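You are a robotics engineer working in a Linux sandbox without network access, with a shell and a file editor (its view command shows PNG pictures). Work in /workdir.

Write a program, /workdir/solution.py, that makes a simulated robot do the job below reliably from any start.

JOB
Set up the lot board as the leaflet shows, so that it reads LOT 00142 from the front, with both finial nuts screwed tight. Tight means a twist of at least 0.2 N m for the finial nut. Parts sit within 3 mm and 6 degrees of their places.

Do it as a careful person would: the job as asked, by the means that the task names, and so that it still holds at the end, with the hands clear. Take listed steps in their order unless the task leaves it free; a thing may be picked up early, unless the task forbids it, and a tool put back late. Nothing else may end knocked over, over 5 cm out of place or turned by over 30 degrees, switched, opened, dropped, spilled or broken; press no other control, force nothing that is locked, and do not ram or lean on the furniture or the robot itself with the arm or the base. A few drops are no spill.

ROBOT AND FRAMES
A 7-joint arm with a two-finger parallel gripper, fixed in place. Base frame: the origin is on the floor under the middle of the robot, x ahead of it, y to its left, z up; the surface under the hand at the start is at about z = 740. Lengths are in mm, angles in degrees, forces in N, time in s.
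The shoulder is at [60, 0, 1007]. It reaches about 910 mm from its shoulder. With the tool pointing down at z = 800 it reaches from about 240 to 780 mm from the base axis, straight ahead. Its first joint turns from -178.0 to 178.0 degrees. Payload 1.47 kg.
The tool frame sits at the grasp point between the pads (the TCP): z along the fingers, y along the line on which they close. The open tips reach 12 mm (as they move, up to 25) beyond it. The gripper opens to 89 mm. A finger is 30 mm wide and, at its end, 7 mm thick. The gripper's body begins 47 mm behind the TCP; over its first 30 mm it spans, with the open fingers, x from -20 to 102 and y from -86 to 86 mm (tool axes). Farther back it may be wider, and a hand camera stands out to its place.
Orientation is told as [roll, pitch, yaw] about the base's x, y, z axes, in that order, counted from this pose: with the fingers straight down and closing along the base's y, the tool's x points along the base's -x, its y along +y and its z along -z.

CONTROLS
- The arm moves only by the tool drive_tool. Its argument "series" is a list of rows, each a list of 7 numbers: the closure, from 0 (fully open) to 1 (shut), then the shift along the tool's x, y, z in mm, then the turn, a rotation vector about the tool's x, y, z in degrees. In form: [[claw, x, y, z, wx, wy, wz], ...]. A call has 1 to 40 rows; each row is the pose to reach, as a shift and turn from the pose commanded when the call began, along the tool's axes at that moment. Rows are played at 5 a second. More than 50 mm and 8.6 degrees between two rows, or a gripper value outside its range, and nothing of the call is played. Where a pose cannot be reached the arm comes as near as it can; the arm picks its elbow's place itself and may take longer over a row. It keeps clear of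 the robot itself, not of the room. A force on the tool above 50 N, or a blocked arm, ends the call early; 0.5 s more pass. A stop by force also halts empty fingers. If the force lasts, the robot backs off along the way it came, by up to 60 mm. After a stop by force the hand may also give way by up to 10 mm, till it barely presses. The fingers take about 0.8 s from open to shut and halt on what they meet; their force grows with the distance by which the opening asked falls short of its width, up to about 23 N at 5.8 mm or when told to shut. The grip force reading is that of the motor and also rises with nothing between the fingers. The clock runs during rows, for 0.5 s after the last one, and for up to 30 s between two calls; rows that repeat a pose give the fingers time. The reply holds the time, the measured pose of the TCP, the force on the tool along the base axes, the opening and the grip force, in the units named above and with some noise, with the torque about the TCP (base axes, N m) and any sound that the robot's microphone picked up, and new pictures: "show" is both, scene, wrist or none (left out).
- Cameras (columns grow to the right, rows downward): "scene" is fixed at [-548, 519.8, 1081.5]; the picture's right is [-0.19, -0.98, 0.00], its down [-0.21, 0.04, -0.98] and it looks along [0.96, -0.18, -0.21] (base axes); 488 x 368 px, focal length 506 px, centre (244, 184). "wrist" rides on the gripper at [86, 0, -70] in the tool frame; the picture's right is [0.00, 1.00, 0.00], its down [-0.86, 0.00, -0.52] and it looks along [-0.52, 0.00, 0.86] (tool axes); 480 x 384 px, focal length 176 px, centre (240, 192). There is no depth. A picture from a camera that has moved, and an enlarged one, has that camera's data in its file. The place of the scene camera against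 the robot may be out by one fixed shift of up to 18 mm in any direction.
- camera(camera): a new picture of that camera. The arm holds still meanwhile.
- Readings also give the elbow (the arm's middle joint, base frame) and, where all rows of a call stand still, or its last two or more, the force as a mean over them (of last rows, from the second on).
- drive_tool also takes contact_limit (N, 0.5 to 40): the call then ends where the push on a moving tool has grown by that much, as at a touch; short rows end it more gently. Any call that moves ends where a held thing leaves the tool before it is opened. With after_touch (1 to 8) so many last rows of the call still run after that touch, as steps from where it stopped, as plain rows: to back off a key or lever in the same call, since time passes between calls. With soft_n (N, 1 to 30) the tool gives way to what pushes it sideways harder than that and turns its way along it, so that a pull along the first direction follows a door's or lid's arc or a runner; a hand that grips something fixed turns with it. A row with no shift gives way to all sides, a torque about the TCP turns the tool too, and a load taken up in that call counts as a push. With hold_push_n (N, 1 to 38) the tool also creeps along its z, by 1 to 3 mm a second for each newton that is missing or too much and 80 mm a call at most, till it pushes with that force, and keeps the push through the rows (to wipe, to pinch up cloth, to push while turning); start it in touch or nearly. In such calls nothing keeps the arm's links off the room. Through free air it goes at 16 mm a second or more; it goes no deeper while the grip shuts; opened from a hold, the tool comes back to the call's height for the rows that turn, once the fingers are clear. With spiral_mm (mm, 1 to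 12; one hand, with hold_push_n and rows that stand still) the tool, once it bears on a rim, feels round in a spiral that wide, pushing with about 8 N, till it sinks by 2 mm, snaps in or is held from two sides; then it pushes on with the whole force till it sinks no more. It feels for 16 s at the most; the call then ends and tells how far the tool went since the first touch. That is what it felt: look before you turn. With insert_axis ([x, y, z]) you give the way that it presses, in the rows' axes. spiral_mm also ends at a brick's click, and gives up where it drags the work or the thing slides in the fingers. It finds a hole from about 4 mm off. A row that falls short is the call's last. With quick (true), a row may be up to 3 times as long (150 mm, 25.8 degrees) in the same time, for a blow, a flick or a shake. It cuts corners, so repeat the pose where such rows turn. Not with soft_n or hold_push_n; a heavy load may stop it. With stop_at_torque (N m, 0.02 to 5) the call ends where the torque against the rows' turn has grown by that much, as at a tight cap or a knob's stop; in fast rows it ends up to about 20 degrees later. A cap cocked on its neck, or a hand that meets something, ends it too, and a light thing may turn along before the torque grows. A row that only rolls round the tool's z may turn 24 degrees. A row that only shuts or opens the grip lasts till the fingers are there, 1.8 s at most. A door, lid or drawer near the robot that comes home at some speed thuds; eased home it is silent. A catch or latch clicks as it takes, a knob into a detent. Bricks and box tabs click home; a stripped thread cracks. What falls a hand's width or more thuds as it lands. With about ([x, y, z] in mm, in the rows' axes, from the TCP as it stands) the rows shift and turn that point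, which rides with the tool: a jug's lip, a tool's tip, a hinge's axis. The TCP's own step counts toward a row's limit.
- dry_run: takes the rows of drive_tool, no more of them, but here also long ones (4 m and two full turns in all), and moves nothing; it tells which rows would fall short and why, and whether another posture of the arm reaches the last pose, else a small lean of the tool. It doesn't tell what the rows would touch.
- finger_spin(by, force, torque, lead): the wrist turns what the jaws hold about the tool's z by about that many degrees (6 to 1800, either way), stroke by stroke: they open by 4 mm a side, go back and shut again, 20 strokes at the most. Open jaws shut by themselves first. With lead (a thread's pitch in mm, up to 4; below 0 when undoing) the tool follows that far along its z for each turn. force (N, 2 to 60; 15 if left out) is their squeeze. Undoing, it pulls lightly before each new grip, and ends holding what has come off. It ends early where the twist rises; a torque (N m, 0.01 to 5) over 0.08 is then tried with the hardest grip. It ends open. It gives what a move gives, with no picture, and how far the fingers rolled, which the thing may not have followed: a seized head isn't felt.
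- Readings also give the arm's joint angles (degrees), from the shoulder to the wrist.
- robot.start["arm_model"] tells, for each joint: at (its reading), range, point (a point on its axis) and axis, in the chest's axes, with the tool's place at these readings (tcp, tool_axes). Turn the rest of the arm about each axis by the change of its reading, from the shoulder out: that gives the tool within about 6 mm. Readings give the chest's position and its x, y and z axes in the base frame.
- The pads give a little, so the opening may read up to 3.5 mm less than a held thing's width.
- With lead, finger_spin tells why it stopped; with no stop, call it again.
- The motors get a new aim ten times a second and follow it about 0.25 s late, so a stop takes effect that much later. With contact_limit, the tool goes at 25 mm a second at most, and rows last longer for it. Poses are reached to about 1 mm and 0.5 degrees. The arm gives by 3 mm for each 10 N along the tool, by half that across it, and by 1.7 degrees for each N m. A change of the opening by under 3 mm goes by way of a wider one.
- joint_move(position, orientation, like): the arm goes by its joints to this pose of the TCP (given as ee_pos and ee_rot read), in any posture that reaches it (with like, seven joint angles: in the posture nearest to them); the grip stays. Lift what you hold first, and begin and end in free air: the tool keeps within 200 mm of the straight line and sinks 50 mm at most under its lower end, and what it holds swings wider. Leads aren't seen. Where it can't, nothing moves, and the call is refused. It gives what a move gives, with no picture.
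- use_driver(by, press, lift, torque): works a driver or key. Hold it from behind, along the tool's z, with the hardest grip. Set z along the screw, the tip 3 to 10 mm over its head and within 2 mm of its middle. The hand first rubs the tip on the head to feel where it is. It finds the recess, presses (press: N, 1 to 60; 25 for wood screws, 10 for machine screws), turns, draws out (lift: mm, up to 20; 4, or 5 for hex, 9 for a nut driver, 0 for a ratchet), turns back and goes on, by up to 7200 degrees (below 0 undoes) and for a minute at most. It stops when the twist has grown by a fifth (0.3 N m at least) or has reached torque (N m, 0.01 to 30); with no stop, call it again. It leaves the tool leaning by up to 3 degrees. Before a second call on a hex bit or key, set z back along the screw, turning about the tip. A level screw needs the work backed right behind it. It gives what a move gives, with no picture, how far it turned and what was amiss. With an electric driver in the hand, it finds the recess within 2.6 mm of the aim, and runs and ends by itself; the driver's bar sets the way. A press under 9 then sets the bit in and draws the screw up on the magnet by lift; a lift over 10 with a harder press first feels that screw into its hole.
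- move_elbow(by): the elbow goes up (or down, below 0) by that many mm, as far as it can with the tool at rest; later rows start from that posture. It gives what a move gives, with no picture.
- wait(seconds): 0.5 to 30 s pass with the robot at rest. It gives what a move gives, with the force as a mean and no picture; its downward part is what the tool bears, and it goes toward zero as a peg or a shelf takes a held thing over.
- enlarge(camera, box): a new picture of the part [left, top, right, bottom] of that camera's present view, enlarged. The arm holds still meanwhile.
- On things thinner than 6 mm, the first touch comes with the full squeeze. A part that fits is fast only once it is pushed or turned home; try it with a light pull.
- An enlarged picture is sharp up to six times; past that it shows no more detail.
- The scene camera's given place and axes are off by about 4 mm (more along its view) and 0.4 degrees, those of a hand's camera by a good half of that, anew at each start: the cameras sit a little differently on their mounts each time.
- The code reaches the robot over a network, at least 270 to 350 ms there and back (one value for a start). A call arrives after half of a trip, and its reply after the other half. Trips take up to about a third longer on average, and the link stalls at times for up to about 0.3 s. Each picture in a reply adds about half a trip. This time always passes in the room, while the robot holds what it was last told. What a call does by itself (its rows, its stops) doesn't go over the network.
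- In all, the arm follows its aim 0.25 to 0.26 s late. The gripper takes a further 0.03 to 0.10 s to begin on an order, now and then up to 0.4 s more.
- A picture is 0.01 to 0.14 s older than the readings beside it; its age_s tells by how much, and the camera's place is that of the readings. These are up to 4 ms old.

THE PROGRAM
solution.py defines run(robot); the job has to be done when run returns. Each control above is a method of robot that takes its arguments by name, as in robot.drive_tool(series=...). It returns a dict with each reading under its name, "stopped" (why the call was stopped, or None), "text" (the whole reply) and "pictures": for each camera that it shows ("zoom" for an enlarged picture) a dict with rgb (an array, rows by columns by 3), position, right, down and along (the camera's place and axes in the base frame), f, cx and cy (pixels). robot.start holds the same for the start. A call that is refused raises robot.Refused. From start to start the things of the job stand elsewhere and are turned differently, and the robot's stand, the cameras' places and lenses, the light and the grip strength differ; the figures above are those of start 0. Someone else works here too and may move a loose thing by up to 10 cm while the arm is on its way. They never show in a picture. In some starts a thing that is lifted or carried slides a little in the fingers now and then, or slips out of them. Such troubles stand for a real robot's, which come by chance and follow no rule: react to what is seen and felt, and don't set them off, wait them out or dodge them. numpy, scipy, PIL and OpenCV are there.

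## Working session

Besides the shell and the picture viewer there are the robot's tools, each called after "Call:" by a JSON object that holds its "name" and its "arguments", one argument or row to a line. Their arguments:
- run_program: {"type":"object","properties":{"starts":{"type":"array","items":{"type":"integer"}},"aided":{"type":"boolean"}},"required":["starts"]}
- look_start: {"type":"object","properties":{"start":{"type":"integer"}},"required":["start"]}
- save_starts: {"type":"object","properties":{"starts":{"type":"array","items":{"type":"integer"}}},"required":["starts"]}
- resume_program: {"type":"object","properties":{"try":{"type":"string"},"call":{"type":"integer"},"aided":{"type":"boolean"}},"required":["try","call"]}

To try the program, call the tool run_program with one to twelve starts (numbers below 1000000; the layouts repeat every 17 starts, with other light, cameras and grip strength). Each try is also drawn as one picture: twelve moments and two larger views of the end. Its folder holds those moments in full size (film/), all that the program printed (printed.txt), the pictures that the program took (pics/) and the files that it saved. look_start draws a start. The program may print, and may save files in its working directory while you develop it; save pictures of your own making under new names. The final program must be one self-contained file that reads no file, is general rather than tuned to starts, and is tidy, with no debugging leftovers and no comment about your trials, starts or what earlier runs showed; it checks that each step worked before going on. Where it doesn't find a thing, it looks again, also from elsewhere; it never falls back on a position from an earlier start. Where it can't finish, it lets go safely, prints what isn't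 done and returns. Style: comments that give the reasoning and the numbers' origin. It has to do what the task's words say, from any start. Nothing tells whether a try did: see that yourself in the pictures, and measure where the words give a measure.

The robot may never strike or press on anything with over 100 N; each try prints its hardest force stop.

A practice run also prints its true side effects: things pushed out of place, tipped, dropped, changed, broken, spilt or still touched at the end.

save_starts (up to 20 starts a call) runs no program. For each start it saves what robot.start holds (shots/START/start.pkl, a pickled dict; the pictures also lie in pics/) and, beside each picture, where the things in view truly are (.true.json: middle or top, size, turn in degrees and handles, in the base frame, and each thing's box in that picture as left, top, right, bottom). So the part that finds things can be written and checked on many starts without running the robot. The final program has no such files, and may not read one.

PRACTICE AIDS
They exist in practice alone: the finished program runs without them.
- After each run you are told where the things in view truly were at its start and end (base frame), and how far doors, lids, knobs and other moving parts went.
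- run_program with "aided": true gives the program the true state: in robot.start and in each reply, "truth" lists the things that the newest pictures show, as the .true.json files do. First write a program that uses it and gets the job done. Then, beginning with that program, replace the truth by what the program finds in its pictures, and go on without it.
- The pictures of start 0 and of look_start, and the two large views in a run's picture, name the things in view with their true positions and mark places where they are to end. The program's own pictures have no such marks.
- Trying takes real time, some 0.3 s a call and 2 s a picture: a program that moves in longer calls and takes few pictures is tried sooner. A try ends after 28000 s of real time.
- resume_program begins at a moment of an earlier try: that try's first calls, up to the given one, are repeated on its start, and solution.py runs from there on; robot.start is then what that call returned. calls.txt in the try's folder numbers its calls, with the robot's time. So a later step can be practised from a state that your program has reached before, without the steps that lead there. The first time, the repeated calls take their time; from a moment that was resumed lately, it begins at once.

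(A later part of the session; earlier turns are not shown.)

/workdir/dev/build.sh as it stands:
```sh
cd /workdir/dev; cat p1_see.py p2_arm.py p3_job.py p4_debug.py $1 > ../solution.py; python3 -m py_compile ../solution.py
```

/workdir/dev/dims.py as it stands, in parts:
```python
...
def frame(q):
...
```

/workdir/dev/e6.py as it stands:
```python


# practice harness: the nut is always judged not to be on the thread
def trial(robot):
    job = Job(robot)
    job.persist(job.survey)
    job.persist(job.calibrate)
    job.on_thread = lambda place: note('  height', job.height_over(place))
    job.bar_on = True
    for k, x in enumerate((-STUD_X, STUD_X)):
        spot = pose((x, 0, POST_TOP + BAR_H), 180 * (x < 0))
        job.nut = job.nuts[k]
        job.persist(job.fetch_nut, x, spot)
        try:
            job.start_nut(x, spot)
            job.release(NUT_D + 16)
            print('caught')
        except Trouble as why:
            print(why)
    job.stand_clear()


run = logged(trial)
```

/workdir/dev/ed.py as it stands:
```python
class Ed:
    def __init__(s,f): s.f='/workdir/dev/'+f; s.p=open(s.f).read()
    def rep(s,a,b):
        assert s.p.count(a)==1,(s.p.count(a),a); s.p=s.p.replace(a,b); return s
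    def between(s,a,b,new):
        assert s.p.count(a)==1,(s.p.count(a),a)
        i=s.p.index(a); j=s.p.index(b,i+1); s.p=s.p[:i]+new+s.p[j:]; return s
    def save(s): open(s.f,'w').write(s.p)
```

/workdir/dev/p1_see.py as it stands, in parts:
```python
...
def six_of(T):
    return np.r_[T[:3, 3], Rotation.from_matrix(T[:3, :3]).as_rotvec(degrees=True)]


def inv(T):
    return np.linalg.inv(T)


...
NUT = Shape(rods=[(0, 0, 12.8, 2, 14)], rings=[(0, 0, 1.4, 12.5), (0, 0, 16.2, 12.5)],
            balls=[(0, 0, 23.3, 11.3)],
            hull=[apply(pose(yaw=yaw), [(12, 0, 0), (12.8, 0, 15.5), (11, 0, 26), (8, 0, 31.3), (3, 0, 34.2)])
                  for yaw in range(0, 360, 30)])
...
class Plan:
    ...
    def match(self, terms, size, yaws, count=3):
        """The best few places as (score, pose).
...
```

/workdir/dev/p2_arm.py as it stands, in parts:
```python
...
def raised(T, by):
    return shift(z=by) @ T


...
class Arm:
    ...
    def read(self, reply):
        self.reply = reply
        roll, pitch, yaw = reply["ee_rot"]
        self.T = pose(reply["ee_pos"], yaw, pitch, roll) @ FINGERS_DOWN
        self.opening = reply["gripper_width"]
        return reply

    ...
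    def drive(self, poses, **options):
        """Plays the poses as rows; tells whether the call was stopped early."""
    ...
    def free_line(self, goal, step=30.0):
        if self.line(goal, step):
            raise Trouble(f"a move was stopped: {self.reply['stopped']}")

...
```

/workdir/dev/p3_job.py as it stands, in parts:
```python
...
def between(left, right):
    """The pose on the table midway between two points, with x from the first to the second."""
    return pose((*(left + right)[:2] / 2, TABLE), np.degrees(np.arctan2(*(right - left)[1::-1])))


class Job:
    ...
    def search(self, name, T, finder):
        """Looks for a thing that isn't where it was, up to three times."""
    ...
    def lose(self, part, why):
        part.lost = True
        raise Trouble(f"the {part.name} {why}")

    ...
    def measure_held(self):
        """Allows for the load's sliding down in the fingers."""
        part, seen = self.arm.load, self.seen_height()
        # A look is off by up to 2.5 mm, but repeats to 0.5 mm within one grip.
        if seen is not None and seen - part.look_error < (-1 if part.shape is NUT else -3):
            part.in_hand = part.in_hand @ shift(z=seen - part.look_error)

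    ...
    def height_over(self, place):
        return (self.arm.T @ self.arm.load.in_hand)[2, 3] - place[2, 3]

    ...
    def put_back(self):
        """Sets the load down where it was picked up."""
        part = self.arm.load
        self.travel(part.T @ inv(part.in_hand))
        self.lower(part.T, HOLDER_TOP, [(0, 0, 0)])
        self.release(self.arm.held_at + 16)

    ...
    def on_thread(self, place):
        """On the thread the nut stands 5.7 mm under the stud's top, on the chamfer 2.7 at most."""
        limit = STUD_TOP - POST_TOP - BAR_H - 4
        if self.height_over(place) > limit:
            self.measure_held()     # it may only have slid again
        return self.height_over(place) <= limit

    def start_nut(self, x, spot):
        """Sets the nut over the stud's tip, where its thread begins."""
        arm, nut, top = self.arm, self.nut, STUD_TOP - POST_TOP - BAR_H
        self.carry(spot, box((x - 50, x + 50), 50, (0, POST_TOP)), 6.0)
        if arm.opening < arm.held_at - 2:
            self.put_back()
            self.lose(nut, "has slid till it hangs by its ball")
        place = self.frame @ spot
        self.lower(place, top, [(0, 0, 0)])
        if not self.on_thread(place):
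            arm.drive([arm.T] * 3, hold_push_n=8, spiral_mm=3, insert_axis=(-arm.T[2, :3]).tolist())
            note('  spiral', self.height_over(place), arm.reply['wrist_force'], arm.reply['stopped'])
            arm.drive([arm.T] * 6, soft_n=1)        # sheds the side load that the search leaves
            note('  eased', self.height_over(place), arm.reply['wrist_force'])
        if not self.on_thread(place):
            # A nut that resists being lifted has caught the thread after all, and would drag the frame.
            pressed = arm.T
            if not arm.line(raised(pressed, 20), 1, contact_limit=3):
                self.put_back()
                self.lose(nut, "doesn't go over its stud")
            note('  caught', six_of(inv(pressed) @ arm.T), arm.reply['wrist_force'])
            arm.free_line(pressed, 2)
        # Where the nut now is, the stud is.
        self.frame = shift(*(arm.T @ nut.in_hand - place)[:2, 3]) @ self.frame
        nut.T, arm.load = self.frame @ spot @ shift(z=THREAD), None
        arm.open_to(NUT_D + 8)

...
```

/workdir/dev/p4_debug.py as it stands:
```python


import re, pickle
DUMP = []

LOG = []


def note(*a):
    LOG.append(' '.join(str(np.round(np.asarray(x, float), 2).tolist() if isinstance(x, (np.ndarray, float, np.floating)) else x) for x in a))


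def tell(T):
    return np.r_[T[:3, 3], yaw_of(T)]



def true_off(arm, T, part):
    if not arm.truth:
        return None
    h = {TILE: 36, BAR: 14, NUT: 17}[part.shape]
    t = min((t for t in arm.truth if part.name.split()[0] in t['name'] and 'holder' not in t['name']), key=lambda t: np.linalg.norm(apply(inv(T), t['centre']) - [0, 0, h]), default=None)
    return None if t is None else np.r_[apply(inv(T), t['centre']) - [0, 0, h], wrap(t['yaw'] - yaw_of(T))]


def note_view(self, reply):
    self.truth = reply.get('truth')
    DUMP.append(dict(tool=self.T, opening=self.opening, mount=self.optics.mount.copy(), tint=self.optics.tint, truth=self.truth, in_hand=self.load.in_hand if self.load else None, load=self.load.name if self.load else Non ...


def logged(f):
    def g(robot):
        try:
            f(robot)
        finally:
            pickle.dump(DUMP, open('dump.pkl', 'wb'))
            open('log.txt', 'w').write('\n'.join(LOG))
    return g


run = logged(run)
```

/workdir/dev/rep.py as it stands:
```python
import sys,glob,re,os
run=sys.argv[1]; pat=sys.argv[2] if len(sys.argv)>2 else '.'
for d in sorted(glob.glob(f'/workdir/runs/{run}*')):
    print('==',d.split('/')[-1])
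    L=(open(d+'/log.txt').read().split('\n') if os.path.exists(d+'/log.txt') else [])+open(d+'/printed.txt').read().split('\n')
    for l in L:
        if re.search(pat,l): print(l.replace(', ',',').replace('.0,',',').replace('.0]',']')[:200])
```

Call:
{"name": "run_program", "arguments": {
  "starts": [98,99,95],
  "aided": true
}}

```text
start 98: the program ran to its end; ended at 225 s after 94 calls; force stops 0; side effects: none; picture: runs/035_start98/film.png
truly, at the start (base frame, mm): lot board frame middle [444.0, 278.0, 809.0], turned 147.0 degrees; number zero tile middle [270.0, 548.0, 782.0], turned -33.0 degrees; number zero tile middle [711.0, -67.0, 782.0], turned -64.0 degrees; number one tile middle [636.0, 83.0, 782.0], turned -64.0 degrees; number four tile middle [223.0, 579.0, 782.0], turned -33.0 degrees; number two tile middle [661.0, 33.0, 782.0], turned -64.0 degrees; header bar middle [370.0, 119.0, 754.0], turned -40.0 degrees; finial nut middle [193.0, 320.0, 757.0], turned -129.0 degrees; finial nut middle [513.0, -41.0, 757.0], turned 109.0 degrees; number seven tile middle [317.0, 517.0, 782.0], turned -33.0 degrees; tile holder middle [270.0, 548.0, 752.0], turned -33.0 degrees; leaflet middle [590.0, 411.0, 873.0], turned -46.0 degrees
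truly, at the end (base frame, mm): lot board frame middle [443.0, 277.0, 809.0], turned 148.0 degrees; number zero tile middle [270.0, 548.0, 782.0], turned -33.0 degrees; number zero tile middle [711.0, -67.0, 782.0], turned -64.0 degrees; number one tile middle [636.0, 83.0, 782.0], turned -64.0 degrees; number four tile middle [223.0, 579.0, 782.0], turned -33.0 degrees; number two tile middle [661.0, 33.0, 782.0], turned -64.0 degrees; header bar middle [370.0, 119.0, 754.0], turned -40.0 degrees; finial nut middle [324.0, 353.0, 890.0], turned 133.0 degrees; finial nut middle [563.0, 200.0, 890.0], turned -77.0 degrees
caught
caught

start 99: the program ran to its end; ended at 243 s after 104 calls; force stops 0; side effects: none; picture: runs/035_start99/film.png
truly, at the start (base frame, mm): lot board frame middle [408.0, 433.0, 809.0], turned -52.0 degrees; number zero tile middle [200.0, 628.0, 782.0], turned -62.0 degrees; number zero tile middle [692.0, 107.0, 782.0], turned -65.0 degrees; number one tile middle [621.0, 259.0, 782.0], turned -65.0 degrees; number four tile middle [174.0, 677.0, 782.0], turned -62.0 degrees; number two tile middle [644.0, 209.0, 782.0], turned -65.0 degrees; header bar middle [347.0, 322.0, 754.0], turned 129.0 degrees; finial nut middle [148.0, 522.0, 757.0], turned 111.0 degrees; finial nut middle [476.0, 140.0, 757.0], turned 62.0 degrees; number seven tile middle [227.0, 578.0, 782.0], turned -62.0 degrees; tile holder middle [200.0, 628.0, 752.0], turned -62.0 degrees
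truly, at the end (base frame, mm): lot board frame middle [408.0, 433.0, 809.0], turned -52.0 degrees; number zero tile middle [200.0, 628.0, 782.0], turned -62.0 degrees; number zero tile middle [692.0, 107.0, 782.0], turned -65.0 degrees; number one tile middle [621.0, 259.0, 782.0], turned -65.0 degrees; number four tile middle [174.0, 677.0, 782.0], turned -62.0 degrees; number two tile middle [644.0, 209.0, 782.0], turned -65.0 degrees; header bar middle [347.0, 322.0, 754.0], turned 129.0 degrees; finial nut middle [495.0, 321.0, 890.0], turned 83.0 degrees; finial nut middle [399.0, 180.0, 753.0], turned 56.0 degrees
the finial nut slipped out of the fingers
Trying again: the finial nut slipped out of the fingers.
caught

start 95: the program ran to its end; ended at 213 s after 93 calls; force stops 0; side effects: none; picture: runs/035_start95/film.png
truly, at the start (base frame, mm): lot board frame middle [345.0, 434.0, 809.0], turned -61.0 degrees; number zero tile middle [110.0, 660.0, 782.0], turned -69.0 degrees; number zero tile middle [631.0, 111.0, 782.0], turned -68.0 degrees; number one tile middle [569.0, 267.0, 782.0], turned -68.0 degrees; number four tile middle [90.0, 713.0, 782.0], turned -69.0 degrees; number two tile middle [590.0, 215.0, 782.0], turned -68.0 degrees; header bar middle [247.0, 329.0, 754.0], turned 138.0 degrees; finial nut middle [87.0, 539.0, 757.0], turned -12.0 degrees; finial nut middle [437.0, 167.0, 757.0], turned 157.0 degrees; number seven tile middle [130.0, 608.0, 782.0], turned -69.0 degrees; tile holder middle [110.0, 660.0, 752.0], turned -69.0 degrees
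truly, at the end (base frame, mm): lot board frame middle [345.0, 434.0, 809.0], turned -61.0 degrees; number zero tile middle [110.0, 660.0, 782.0], turned -69.0 degrees; number zero tile middle [631.0, 111.0, 782.0], turned -68.0 degrees; number one tile middle [569.0, 267.0, 782.0], turned -68.0 degrees; number four tile middle [90.0, 713.0, 782.0], turned -69.0 degrees; number two tile middle [590.0, 215.0, 782.0], turned -68.0 degrees; header bar middle [247.0, 329.0, 754.0], turned 138.0 degrees; finial nut middle [413.0, 310.0, 890.0], turned -117.0 degrees; finial nut middle [277.0, 559.0, 890.0], turned 66.0 degrees
caught
caught
```

```bash
cd /workdir && sh dev/build.sh; python3 dev/rep.py 035 'calib|held|lowered|spiral|eased|caught|height|frame \[|TROUBLE|last look' | cut -c1-150
```

```text
== 035_start95
survey 4 frame [348.71,433.6,740,-61.13] bar [249.22,327.46,740,138.24] nuts [439.14,165.65,740,-0] [91.14,534.65,740,-0] leaflet [412.14,576.65,740,-
calibrate 0 [346.08,434.93,740,-61.72] 0.83 [-1.38,-2.63,2.15,-0.08,-0.26,0.54] 0.66 5
  last look 1.0 [0.15,-0.52]
  held finial nut -0.36 0.96 far -0.57 0.94 25.5 true [1.21,-0.03,-0,-52.8]
  frame [344.75,434.61,740,-61.86] 0.94 [-0.48,-0.4,-0.14]
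  held finial nut -0.07 0.76 far -0.46 0.79 25.5 true [0.92,0.15,-0.4,-53.4]
  lowered 11.6 [[0.04,-0.83]] [-1.2,-0.8,-0.9] [-0.03,0,0]
  height 11.6
STOP stopped in row 3: it sank and bears again,or is held from two sides; the commanded pose is now the measured one [278,558.1,900.8,118.29] 25.5 119
  spiral 6.8 [-0.9,-0.8,-0.6] stopped in row 3: it sank and bears again,or is held from two sides; the commanded pose is now the measured one
  eased 6.8 [-0.2,-0.2,0.5]
  height 6.8
  caught [0,0,0,-0,-0,0] [-0.6,-0.8,-1.8]
  last look 1.0 [-0.76,-0.21]
  held finial nut -0.98 0.96 far -1.12 0.96 26.0 true [-1.16,-0.4,-0,-57]
  frame [347.42,435.04,740,-61.7] 0.95 [0.64,-0.18,0.02]
  held finial nut -1.93 0.99 far -1.94 0.99 26.0 true [-0.8,-0.22,-0.2,-56.4]
  lowered 11.6 [[-0.04,-0.33]] [0.1,-0.6,-1.5] [-0.01,-0.04,0]
  height 11.6
STOP stopped in row 3: it sank and bears again,or is held from two sides; the commanded pose is now the measured one [414,308.5,900.9,-61.3] 26.0 197.
  spiral 6.4 [0.1,0.3,-0.2] stopped in row 3: it sank and bears again,or is held from two sides; the commanded pose is now the measured one
  eased 6.4 [0,-0.4,-0.4]
  height 6.4
  caught [0.05,-0.09,0,-0,-0.1,0] [-0.2,1,-1.1]
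caught
caught
== 035_start98
survey 4 frame [443.95,278.01,740,147.35] bar [370.28,118.32,740,140.13] nuts [514.49,-41.11,740,-0] [193.49,318.89,740,-0] leaflet [523.49,342.89,740
calibrate 0 [443.93,277.31,740,147.78] 0.85 [0.39,-1.13,3.39,-0.04,0.01,-0.46] 0.83 8
  last look 1.0 [0.23,0.76]
  held finial nut 0.24 0.91 far -4.72 0.71 25.8 true [0.27,0.22,0,-40.6]
  frame [443.56,276.12,740,147.82] 0.98 [-0.03,-0.01,0.03]
  held finial nut 0.48 0.94 far 0.49 0.94 25.8 true [-0.43,-0.17,-0,-40.7]
  lowered 7.5 [[-0.06,0.13]] [-0.4,-0.6,-0.7] [-0.01,0.03,0.02]
  height 7.5
STOP stopped in row 3: it sank and bears again,or is held from two sides; the commanded pose is now the measured one [563.2,200.4,900.3,-33.4] 25.2 13
  spiral 6.7 [-2.6,-2.8,1.5] stopped in row 3: it sank and bears again,or is held from two sides; the commanded pose is now the measured one
  eased 6.7 [-2.7,-2.7,1.4]
  height 6.7
  caught [-0.08,0.06,-0,-0,-0,-0] [-2.8,-2.4,0.7]
  last look 1.0 [0.18,0.42]
  held finial nut -0.24 0.85 far -0.25 0.87 25.5 true [-0.27,0.1,-0,-8.6]
  frame [444.51,278.54,740,147.84] 0.99 [0.49,-0.16,0.05]
  held finial nut -0.23 0.85 far -0.27 0.87 25.5 true [-0.61,0.18,-0.1,-9]
  lowered 7.2 [[-0.43,0.26]] [-0.6,0.7,0.1] [0.01,0.01,0]
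  height 7.2
STOP stopped in row 3: it sank and bears again,or is held from two sides; the commanded pose is now the measured one [323.3,352,901,147.4] 25.2 208.9
  spiral 7.61 [2,3.2,-0.9] stopped in row 3: it sank and bears again,or is held from two sides; the commanded pose is now the measured one
  eased 7.61 [2.2,2.7,-0.7]
  height 7.61
  caught [-0.28,-0.05,0.5,-0.2,-0,0] [1.1,3.5,-2]
caught
caught
== 035_start99
survey 4 frame [411.56,437.13,740,-52.13] bar [351.64,325.21,740,128.98] nuts [479.92,141.51,740,-0] [149.92,522.51,740,-0] leaflet [509.92,477.51,740
calibrate 0 [407.5,432.38,740,-51.71] 0.79 [-3.18,-0.55,5.41,-0.33,0.17,0.23] 0.6 5
  last look 1.0 [-0.4,-0.34]
  held finial nut -0.7 1.0 far -0.72 1.0 25.5 true [0.53,0.53,0,-104.1]
STOP stopped in row 2: the held thing left the tool; the commanded pose is now the measured one [476.2,137.5,809.2,165] 0.0 96.7
  last look 1.0 [-0.58,-0.57]
  held finial nut -0.95 0.89 far -0.94 0.88 25.5 true [-0.48,-0.23,0,126]
TROUBLE the finial nut slipped out of the fingers [148.2,519.6,798.3,-14.9] 143.2
  last look 1.0 [-0.6,-0.51]
  held finial nut -0.98 0.89 far -1.32 0.81 25.5 true [0.04,0.58,0,136.2]
  frame [407.29,431.73,740,-51.5] 0.95 [0.58,-0.39,0.21]
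  held finial nut -4.22 0.95 far -4.4 1.0 25.5 true [-0.88,-0.29,-3,135.5]
  lowered 7.16 [[0.14,-0.05]] [-0.4,0.1,-0.5] [-0.01,0.05,0]
  height 7.16
  spiral 5.46 [5.1,4.2,5.6] None
  eased 5.46 [4.6,5,7.6]
  height 5.46
  caught [-0.03,0.36,0.11,0.2,0,-0] [0.7,0.9,0.3]
caught
```

```bash
cd /workdir; python3 - <<'E'
import glob,re,ast,numpy as np
for d in sorted(glob.glob('runs/0[23]*')):
    if d[5:8] not in ('024','025','029','033'): continue
    L=open(d+'/log.txt').read().split('\n'); out=[]; name=''
    for l in L:
        m=re.match(r'\s*grip (\w+)',l)
        if m: name=m.group(1)[0]
        m=re.match(r'\s*true (\[.*\])',l)
        if m: out.append(f"{name}{ast.literal_eval(m.group(1))[2]:.0f}")
        if l.startswith('DROP'): out.append(name+'DROP')
    print(d[5:],' '.join(out).replace('-0 ','0 '))
E
```

```text
024_start60 tDROP
024_start67 tDROP
024_start68 
024_start69 tDROP
024_start70 
024_start71 
025_start60 t-12 t0 t-2 t-2 t0 h-4 fDROP
025_start61 t0 t0 t0 t0 t-0
025_start62 t0 t-1 t0 t-2 t-4 h0 f2 f-0
025_start66 t-4 t0 t0 t0 t0 h0 f0 f-0
025_start67 t-2 t-7 t0 t0 t0 h0 f-1 f-0
025_start69 t1 t0 t0 t0 t0 h0 f-1 f-0
029_start72 t0 t0 t0 t0 t-1 h0 f-1 f0
029_start73 t-4 t0 t-3 t0 t0 hDROP h0 f0 f-0
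029_start74 t0 t0 t1 t0 t0 h0 f0 f-0
029_start75 t0 t0 t0 t0 t0 h0 f0 f-0
029_start76 t0 t0 t0 t0 t0 h0 f0 f0
029_start77 t0 t0 t0 t0 t-1 h0 f0 f-0
033_start78 t1 t0 t0 t0 t0 h0 f1 f-0
033_start79 t-7 t0 t0 t0 t0 h0 f0 f0
033_start80 t0 t-1 t0 t0 t0 h0 f0 f0
033_start81 t0 t0 t0 t0 t0 h0 f0 f-1
033_start82 t0 t0 t1 t0 t0 h0 f0 f-0
033_start83 t0 t0 t0 t0 t1 h0 f0 f-0
033_start84 t0 t-3 t-5 t0 t0 h-3 f0 f0
033_start85 t0 t0 t-6 t0 t0 h0 f0 fDROP f-1
033_start86 t1 t-11 t0 t0 t-6 h-3 fDROP f0 f2
033_start87 t1 t-1 t0 t0 t0 h1 f0 f-0
033_start88 t-2 t-3 t0 t0 t0 h-2 f0 f-0
033_start89 t0 t0 t-1 t1 t0 h0 f0 f-0
```

```bash
cd /workdir/dev && python3 - <<'E'
from ed import Ed
e=Ed('p3_job.py')
e.between('''        if not self.on_thread(place):
            # A nut that resists''','''        # Where the nut now is, the stud is.''','''        if not self.on_thread(place) and not self.caught():
            arm.free_line(raised(arm.T, 15), 5)
            self.put_back()
            self.lose(nut, "doesn't go over its stud")
''')
e.rep('''    def start_nut(self, x, spot):
''','''    def caught(self):
        """Tries the nut with a light pull, since one that has caught the thread would drag the frame."""
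        arm, was = self.arm, self.arm.T
        arm.drive([raised(was, z) for z in (1, 2, 3, 4, 5, 5, 5)])
        pull = -arm.reply["wrist_force"][2]
        note('  caught', pull, six_of(inv(was) @ arm.T))
        arm.free_line(was, 1)
        return pull > 2.5           # the nut alone weighs 1 N

    def start_nut(self, x, spot):
''')
e.rep('''but repeats to 0.5 mm within one grip.''','''but repeats to 1 mm within one grip.''')
e.rep('''(-1 if part.shape is NUT else -3)''','''(-1.5 if part.shape is NUT else -3)''')
e.save()
E
cd .. && sh dev/build.sh e6.py
```

```text
(no output)
```

Call:
{"name": "run_program", "arguments": {
  "starts": [98,99,95],
  "aided": true
}}

```text
start 98: the program crashed; ended at 255 s after 142 calls; force stops 0; side effects: none; picture: runs/036_start98/film.png
truly, at the start (base frame, mm): lot board frame middle [444.0, 278.0, 809.0], turned 147.0 degrees; number zero tile middle [270.0, 548.0, 782.0], turned -33.0 degrees; number zero tile middle [711.0, -67.0, 782.0], turned -64.0 degrees; number one tile middle [636.0, 83.0, 782.0], turned -64.0 degrees; number four tile middle [223.0, 579.0, 782.0], turned -33.0 degrees; number two tile middle [661.0, 33.0, 782.0], turned -64.0 degrees; header bar middle [370.0, 119.0, 754.0], turned -40.0 degrees; finial nut middle [193.0, 320.0, 757.0], turned -129.0 degrees; finial nut middle [513.0, -41.0, 757.0], turned 109.0 degrees; number seven tile middle [317.0, 517.0, 782.0], turned -33.0 degrees; tile holder middle [270.0, 548.0, 752.0], turned -33.0 degrees; leaflet middle [590.0, 411.0, 873.0], turned -46.0 degrees
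truly, at the end (base frame, mm): lot board frame middle [516.0, 69.0, 823.0], turned 105.0 degrees; number zero tile middle [270.0, 548.0, 782.0], turned -33.0 degrees; number zero tile middle [711.0, -67.0, 782.0], turned -64.0 degrees; number one tile middle [642.0, 73.0, 782.0], turned -63.0 degrees; number four tile middle [223.0, 579.0, 782.0], turned -33.0 degrees; number two tile middle [661.0, 33.0, 782.0], turned -64.0 degrees; header bar middle [362.0, 110.0, 754.0], turned -45.0 degrees; finial nut middle [193.0, 320.0, 757.0], turned -129.0 degrees; finial nut middle [583.0, -60.0, 897.0], turned 104.0 degrees; number nine tile middle [686.0, -17.0, 782.0], turned -64.0 degrees; tile holder middle [674.0, 8.0, 752.0], turned -64.0 degrees
the finial nut doesn't go over its stud
Trying again: a stud can't be made out.
Trying again: a stud can't be made out.
Trying again: a stud can't be made out.
Trying again: a stud can't be made out.
Trying again: a stud can't be made out.
Trying again: a stud can't be made out.
Trying again: a stud can't be made out.
Trying again: a stud can't be made out.
Traceback (most recent call last):
  File "solution.py", line 2044, in g
    f(robot)
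    ~^^^^^^^
  File "solution.py", line 2064, in trial
    job.persist(job.fetch_nut, x, spot)
    ~~~~~~~~~~~^^^^^^^^^^^^^^^^^^^^^^^^
  File "solution.py", line 1982, in persist
    raise GiveUp("the step has failed eight times")
<run_path>.GiveUp: the step has failed eight times

start 99: the program ran to its end; ended at 279 s after 116 calls; force stops 0; side effects: none; picture: runs/036_start99/film.png
truly, at the start (base frame, mm): lot board frame middle [408.0, 433.0, 809.0], turned -52.0 degrees; number zero tile middle [200.0, 628.0, 782.0], turned -62.0 degrees; number zero tile middle [692.0, 107.0, 782.0], turned -65.0 degrees; number one tile middle [621.0, 259.0, 782.0], turned -65.0 degrees; number four tile middle [174.0, 677.0, 782.0], turned -62.0 degrees; number two tile middle [644.0, 209.0, 782.0], turned -65.0 degrees; header bar middle [347.0, 322.0, 754.0], turned 129.0 degrees; finial nut middle [148.0, 522.0, 757.0], turned 111.0 degrees; finial nut middle [476.0, 140.0, 757.0], turned 62.0 degrees; number seven tile middle [227.0, 578.0, 782.0], turned -62.0 degrees; tile holder middle [200.0, 628.0, 752.0], turned -62.0 degrees
truly, at the end (base frame, mm): lot board frame middle [406.0, 432.0, 809.0], turned -52.0 degrees; number zero tile middle [200.0, 628.0, 782.0], turned -62.0 degrees; number zero tile middle [692.0, 107.0, 782.0], turned -65.0 degrees; number one tile middle [621.0, 259.0, 782.0], turned -65.0 degrees; number four tile middle [174.0, 677.0, 782.0], turned -62.0 degrees; number two tile middle [644.0, 209.0, 782.0], turned -65.0 degrees; header bar middle [347.0, 322.0, 754.0], turned 129.0 degrees; finial nut middle [147.0, 523.0, 757.0], turned 120.0 degrees; finial nut middle [477.0, 139.0, 757.0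], turned 60.0 degrees
the finial nut doesn't go over its stud
the finial nut doesn't go over its stud

start 95: the program ran to its end; ended at 315 s after 127 calls; force stops 0; side effects: none; picture: runs/036_start95/film.png
truly, at the start (base frame, mm): lot board frame middle [345.0, 434.0, 809.0], turned -61.0 degrees; number zero tile middle [110.0, 660.0, 782.0], turned -69.0 degrees; number zero tile middle [631.0, 111.0, 782.0], turned -68.0 degrees; number one tile middle [569.0, 267.0, 782.0], turned -68.0 degrees; number four tile middle [90.0, 713.0, 782.0], turned -69.0 degrees; number two tile middle [590.0, 215.0, 782.0], turned -68.0 degrees; header bar middle [247.0, 329.0, 754.0], turned 138.0 degrees; finial nut middle [87.0, 539.0, 757.0], turned -12.0 degrees; finial nut middle [437.0, 167.0, 757.0], turned 157.0 degrees; number seven tile middle [130.0, 608.0, 782.0], turned -69.0 degrees; tile holder middle [110.0, 660.0, 752.0], turned -69.0 degrees
truly, at the end (base frame, mm): lot board frame middle [344.0, 433.0, 809.0], turned -61.0 degrees; number zero tile middle [110.0, 660.0, 782.0], turned -69.0 degrees; number zero tile middle [631.0, 111.0, 782.0], turned -68.0 degrees; number one tile middle [569.0, 267.0, 782.0], turned -68.0 degrees; number four tile middle [90.0, 713.0, 782.0], turned -69.0 degrees; number two tile middle [590.0, 215.0, 782.0], turned -68.0 degrees; header bar middle [247.0, 329.0, 754.0], turned 138.0 degrees; finial nut middle [89.0, 540.0, 757.0], turned -9.0 degrees; finial nut middle [520.0, 144.0, 757.0], turned 141.0 degrees
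Trying again: the finial nut has moved.
the finial nut doesn't go over its stud
the finial nut doesn't go over its stud
```

```bash
cd /workdir && sh dev/build.sh; python3 dev/rep.py 036 'lowered|  spiral|eased|caught|TROUBLE|DROP' | cut -c1-110
```

```text
== 036_start95
TROUBLE the finial nut has moved [437.5,166.7,808.9,-150.1] 86.7
  lowered 7.4 [[-1.73,-0.07]] [-0.1,0.9,0.4] [-0.03,0.03,0.02]
  spiral 7.0 [1.5,2.7,0.2] stopped in row 3: it sank and bears again,or is held from two sides; the commanded 
  eased 7.0 [2.9,2.2,0]
  caught 0.8 [0.32,0.19,-5.41,0.1,0.1,-0]
  lowered -0.6 [[1.11,0.11]] [0.4,1.2,-0.4] [0.02,0.01,-0.05]
  lowered 11.4 [[0,-0.37]] [-0.2,-0.5,0.3] [0.02,0.04,0.01]
  spiral 5.51 [-0.7,1,-2.5] stopped in row 3: it sank and bears again,or is held from two sides; the commanded
  eased 5.51 [-1.8,3.2,-2.4]
  caught 0.9 [-0.03,-0.24,-6,0,0,0]
  lowered -2.0 [[0.48,1.49]] [-0.1,-2,6.3] [-0.08,-0.09,-0.03]
== 036_start98
  lowered 7.5 [[0.2,0.15]] [0,-0.8,0] [-0.08,0.01,0.01]
  spiral 6.4 [3.7,1.4,4.7] None
  eased 6.4 [1.6,-0.2,5.4]
  caught 0.6 [-0,0,-0.1,0,0,0]
  lowered 198.3 [[1.43,-2.87]] [0.4,1.2,-8.7] [-0.03,0.03,-0.01]
TROUBLE a stud can't be made out [487.8,-42.3,1059.6,147.69] 195.0
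TROUBLE a stud can't be made out [536.6,-133.7,1061,-87.67] 217.2
TROUBLE a stud can't be made out [535.4,-133.4,1061.4,-89.59] 222.8
TROUBLE a stud can't be made out [535.5,-133.6,1061.1,-89.19] 229.8
TROUBLE a stud can't be made out [535.9,-133.2,1060.4,-89.14] 235.3
TROUBLE a stud can't be made out [535.1,-133.2,1060.1,-89.47] 240.8
TROUBLE a stud can't be made out [534.7,-134.4,1061.3,-88.97] 246.4
TROUBLE a stud can't be made out [529.2,-135.8,1059.4,-89.5] 253.2
== 036_start99
  lowered 10.6 [[-0.01,0.05]] [-0.3,-1.5,0.8] [-0.04,-0.09,-0.04]
  spiral 10.8 [2.1,2.8,-0.8] stopped in row 3: it sank and bears again,or is held from two sides; the commande
  eased 10.7 [2.8,3.5,-1.1]
  caught 1.6 [0.49,0.12,-5.31,0.2,0.1,-0]
  lowered 2.9 [[0.67,-0.46]] [-1.2,-0.2,0.7] [-0.01,0.02,0.01]
  lowered 7.7 [[0.02,-0.17]] [-0.2,-0.2,-1] [0.01,-0.03,-0.03]
  spiral 6.2 [-10.5,-0.5,7.8] None
  eased 6.2 [-10.1,-1.1,6.7]
  caught -0.9 [0,-0,0,0,0,-0.2]
  lowered 1.9 [[-0.16,1.03]] [0.2,-1,0.3] [0,0.02,0.03]
```

```bash
cd /workdir/dev && python3 - <<'E'
from ed import Ed
e=Ed('p3_job.py')
e.between('''    def caught(self):''','''    def start_nut(self, x, spot):''','''    def lift_off(self):
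        """Lifts the nut off its stud, unless it has caught the thread; tells whether it came."""
        arm, was = self.arm, self.arm.T
        for _ in range(12):
            arm.drive([raised(arm.T, 2)] * 2)
            note('  caught', arm.T[2, 3] - was[2, 3], arm.reply['wrist_force'])
            if arm.reply["wrist_force"][2] < -3.3:      # the nut weighs 1 N, the frame's end 4 N more
                arm.free_line(was, 1)
                return False
        return True

''')
e.rep('''            arm.drive([arm.T] * 6, soft_n=1)        # sheds the side load that the search leaves
            note('  eased', self.height_over(place), arm.reply['wrist_force'])
''','')
e.rep('''        if not self.on_thread(place) and not self.caught():
            arm.free_line(raised(arm.T, 15), 5)
''','''        if not self.on_thread(place) and self.lift_off():
''')
e.save()
E
cd .. && sh dev/build.sh e6.py
```

```text
(no output)
```

Call:
{"name": "run_program", "arguments": {
  "starts": [98,99,95,97],
  "aided": true
}}

```text
start 98: the program ran to its end; ended at 227 s after 94 calls; force stops 0; side effects: none; picture: runs/037_start98/film.png
truly, at the start (base frame, mm): lot board frame middle [444.0, 278.0, 809.0], turned 147.0 degrees; number zero tile middle [270.0, 548.0, 782.0], turned -33.0 degrees; number zero tile middle [711.0, -67.0, 782.0], turned -64.0 degrees; number one tile middle [636.0, 83.0, 782.0], turned -64.0 degrees; number four tile middle [223.0, 579.0, 782.0], turned -33.0 degrees; number two tile middle [661.0, 33.0, 782.0], turned -64.0 degrees; header bar middle [370.0, 119.0, 754.0], turned -40.0 degrees; finial nut middle [193.0, 320.0, 757.0], turned -129.0 degrees; finial nut middle [513.0, -41.0, 757.0], turned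 109.0 degrees; number seven tile middle [317.0, 517.0, 782.0], turned -33.0 degrees; tile holder middle [270.0, 548.0, 752.0], turned -33.0 degrees; leaflet middle [590.0, 411.0, 873.0], turned -46.0 degrees
truly, at the end (base frame, mm): lot board frame middle [444.0, 277.0, 809.0], turned 147.0 degrees; number zero tile middle [270.0, 548.0, 782.0], turned -33.0 degrees; number zero tile middle [711.0, -67.0, 782.0], turned -64.0 degrees; number one tile middle [636.0, 83.0, 782.0], turned -64.0 degrees; number four tile middle [223.0, 579.0, 782.0], turned -33.0 degrees; number two tile middle [661.0, 33.0, 782.0], turned -64.0 degrees; header bar middle [370.0, 119.0, 754.0], turned -40.0 degrees; finial nut middle [325.0, 354.0, 890.0], turned 132.0 degrees; finial nut middle [564.0, 200.0, 890.0], turned -78.0 degrees
caught
caught

start 99: the program ran to its end; ended at 244 s after 108 calls; force stops 0; side effects: none; picture: runs/037_start99/film.png
truly, at the start (base frame, mm): lot board frame middle [408.0, 433.0, 809.0], turned -52.0 degrees; number zero tile middle [200.0, 628.0, 782.0], turned -62.0 degrees; number zero tile middle [692.0, 107.0, 782.0], turned -65.0 degrees; number one tile middle [621.0, 259.0, 782.0], turned -65.0 degrees; number four tile middle [174.0, 677.0, 782.0], turned -62.0 degrees; number two tile middle [644.0, 209.0, 782.0], turned -65.0 degrees; header bar middle [347.0, 322.0, 754.0], turned 129.0 degrees; finial nut middle [148.0, 522.0, 757.0], turned 111.0 degrees; finial nut middle [476.0, 140.0, 757.0], turned 62.0 degrees; number seven tile middle [227.0, 578.0, 782.0], turned -62.0 degrees; tile holder middle [200.0, 628.0, 752.0], turned -62.0 degrees
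truly, at the end (base frame, mm): lot board frame middle [406.0, 431.0, 809.0], turned -53.0 degrees; number zero tile middle [200.0, 628.0, 782.0], turned -62.0 degrees; number zero tile middle [692.0, 107.0, 782.0], turned -65.0 degrees; number one tile middle [621.0, 259.0, 782.0], turned -65.0 degrees; number four tile middle [174.0, 677.0, 782.0], turned -62.0 degrees; number two tile middle [644.0, 209.0, 782.0], turned -65.0 degrees; header bar middle [347.0, 322.0, 754.0], turned 129.0 degrees; finial nut middle [148.0, 522.0, 757.0], turned 113.0 degrees; finial nut middle [320.0, 544.0, 890.0], turned 21.0 degrees
caught
the finial nut doesn't go over its stud

start 95: the program ran to its end; ended at 246 s after 110 calls; force stops 0; side effects: none; picture: runs/037_start95/film.png
truly, at the start (base frame, mm): lot board frame middle [345.0, 434.0, 809.0], turned -61.0 degrees; number zero tile middle [110.0, 660.0, 782.0], turned -69.0 degrees; number zero tile middle [631.0, 111.0, 782.0], turned -68.0 degrees; number one tile middle [569.0, 267.0, 782.0], turned -68.0 degrees; number four tile middle [90.0, 713.0, 782.0], turned -69.0 degrees; number two tile middle [590.0, 215.0, 782.0], turned -68.0 degrees; header bar middle [247.0, 329.0, 754.0], turned 138.0 degrees; finial nut middle [87.0, 539.0, 757.0], turned -12.0 degrees; finial nut middle [437.0, 167.0, 757.0], turned 157.0 degrees; number seven tile middle [130.0, 608.0, 782.0], turned -69.0 degrees; tile holder middle [110.0, 660.0, 752.0], turned -69.0 degrees
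truly, at the end (base frame, mm): lot board frame middle [345.0, 434.0, 809.0], turned -61.0 degrees; number zero tile middle [110.0, 660.0, 782.0], turned -69.0 degrees; number zero tile middle [631.0, 111.0, 782.0], turned -68.0 degrees; number one tile middle [569.0, 267.0, 782.0], turned -68.0 degrees; number four tile middle [90.0, 713.0, 782.0], turned -69.0 degrees; number two tile middle [590.0, 215.0, 782.0], turned -68.0 degrees; header bar middle [247.0, 329.0, 754.0], turned 138.0 degrees; finial nut middle [413.0, 309.0, 890.0], turned -107.0 degrees; finial nut middle [436.0, 167.0, 757.0], turned 158.0 degrees
the finial nut doesn't go over its stud
caught

start 97: the program ran to its end; ended at 290 s after 123 calls; force stops 0; side effects: none; picture: runs/037_start97/film.png
truly, at the start (base frame, mm): lot board frame middle [408.0, 355.0, 809.0], turned -41.0 degrees; number zero tile middle [225.0, 579.0, 782.0], turned -35.0 degrees; number zero tile middle [690.0, 94.0, 782.0], turned -50.0 degrees; number one tile middle [582.0, 222.0, 782.0], turned -50.0 degrees; number four tile middle [179.0, 611.0, 782.0], turned -35.0 degrees; number two tile middle [618.0, 179.0, 782.0], turned -50.0 degrees; header bar middle [387.0, 216.0, 754.0], turned -43.0 degrees; finial nut middle [156.0, 458.0, 757.0], turned 59.0 degrees; finial nut middle [587.0, 102.0, 757.0], turned 132.0 degrees; number seven tile middle [271.0, 547.0, 782.0], turned -35.0 degrees; leaflet middle [652.0, 429.0, 873.0], turned -29.0 degrees; tile holder middle [225.0, 579.0, 752.0], turned -35.0 degrees
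truly, at the end (base frame, mm): lot board frame middle [406.0, 353.0, 809.0], turned -42.0 degrees; number zero tile middle [225.0, 579.0, 782.0], turned -35.0 degrees; number zero tile middle [690.0, 94.0, 782.0], turned -50.0 degrees; number one tile middle [582.0, 222.0, 782.0], turned -50.0 degrees; number four tile middle [179.0, 611.0, 782.0], turned -35.0 degrees; number two tile middle [618.0, 179.0, 782.0], turned -50.0 degrees; header bar middle [387.0, 216.0, 754.0], turned -43.0 degrees; finial nut middle [155.0, 458.0, 757.0], turned 60.0 degrees; finial nut middle [587.0, 102.0, 757.0], turned 130.0 degrees
the finial nut doesn't go over its stud
the finial nut doesn't go over its stud
```

```bash
cd /workdir && sh dev/build.sh; python3 - <<'E'
import glob,re,ast
for d in sorted(glob.glob('runs/037*')):
    print('==',d); row=[]
    for l in open(d+'/log.txt').read().split('\n'):
        m=re.match(r'\s*caught (\S+) (\[.*\])',l)
        if m: row.append(f"{float(m.group(1)):.0f}:{ast.literal_eval(m.group(2))[2]}"); continue
        if row: print('  lift',' '.join(row)); row=[]
        if re.search('lowered|  spiral|TROUBLE|DROP',l): print(l[:75])
    if row: print('  lift',' '.join(row))
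E
```

```text
== runs/037_start95
  lowered 12.1 [[0.66, -0.54]] [-0.3, -2.2, -0.3] [-0.04, 0.04, 0.01]
  spiral 6.52 [-0.6, 1.1, 0.6] stopped in row 3: it sank and bears again, o
  lift 2:-0.7 4:-0.7 6:-1.6 8:-1.3 10:-2.3 12:-0.7 14:-0.9 16:-0.9 17:-1.2 20:-1.1 22:-0.7 24:-0.8
  lowered -1.0 [[-0.14, 0.07]] [0.0, 0.0, 0.1] [0.0, 0.02, -0.01]
  lowered 11.5 [[-0.14, -0.26]] [-0.2, -0.6, -0.2] [-0.04, 0.01, -0.02]
  spiral 6.7 [2.5, -0.4, -0.1] stopped in row 3: it sank and bears again, o
  lift 0:-4.6
== runs/037_start97
  lowered 10.5 [[0.83, -0.57]] [0.1, -1.2, -1.7] [0.0, -0.01, 0.0]
  spiral 6.9 [0.3, 0.7, -0.4] stopped in row 3: it sank and bears again, or
  lift 2:-0.1 4:-1.8 7:-1.0 8:-1.2 10:-0.6 12:-0.8 15:-0.9 16:-1.1 18:-0.9 20:-1.2 22:-1.1 24:-1.3
  lowered -0.7 [[0.15, -0.19]] [-0.4, 0.3, -0.3] [0.02, -0.02, 0.01]
  lowered 7.5 [[0.34, -0.21]] [-0.4, -0.6, -0.3] [-0.01, 0.03, 0.02]
  spiral 6.7 [3.8, 2.7, 4.4] None
  lift 0:0.9 -0:0.0 -0:-2.3 3:-1.0 5:-1.0 7:-0.7 8:0.2 11:-0.4 14:-1.9 15:-0.7 18:-1.4 19:-0.1
  lowered -0.7 [[0.37, 0.09]] [-0.2, 0.1, -1.1] [0.01, 0.0, 0.01]
== runs/037_start98
  lowered 7.5 [[0.03, 0.02]] [0.1, -0.9, 1.1] [0.02, 0.0, 0.02]
  spiral 6.4 [-1.7, -2.1, -0.6] stopped in row 3: it sank and bears again, 
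  lift 0:-3.0 0:-8.0
  lowered 7.6 [[-0.35, 0.39]] [0.9, 0.8, 0.2] [-0.02, -0.03, 0.03]
  spiral 7.1 [1.0, 0.3, 0.1] stopped in row 3: it sank and bears again, or 
  lift 0:-4.3
== runs/037_start99
  lowered 7.1 [[-0.04, -0.22]] [-0.2, 0.7, 1.4] [-0.03, 0.04, 0.02]
  spiral 6.7 [1.3, 0.4, 0.1] stopped in row 3: it sank and bears again, or 
  lift 0:-4.4
  lowered 7.2 [[0.35, 0.39]] [-0.9, -0.2, 0.5] [-0.05, 0.0, -0.04]
  spiral 7.81 [3.1, 3.3, -2.2] stopped in row 3: it sank and bears again, o
  lift -0:-2.9 4:-1.5 6:-0.9 8:-1.0 10:-2.1 13:-1.5 14:-0.4 16:-0.7 19:-1.1 20:-1.2 23:-1.0 24:0.0
  lowered -0.7 [[0.08, 0.82]] [0.2, -0.4, 0.4] [0.03, 0.01, 0.03]
```

```bash
cd /workdir; tail -3 solution.py; cat > dev/verdict.py <<'E'
"""compact per-run summary from logs"""
import sys,glob,re
for run in sys.argv[1:]:
    for d in sorted(glob.glob(f'/workdir/runs/{run}*'),key=lambda d:int(d.split('start')[1])):
        try: L=open(d+'/log.txt').read().split('\n')
        except: L=[]
        ev=[l.strip()[:70] for l in L if re.match(r'\s*(TROUBLE|spiral|caught|SHORT|found again|tip )',l)]
        print(d.split('/')[-1],' | '.join(ev))
E
```

```text
run = logged(run)
```

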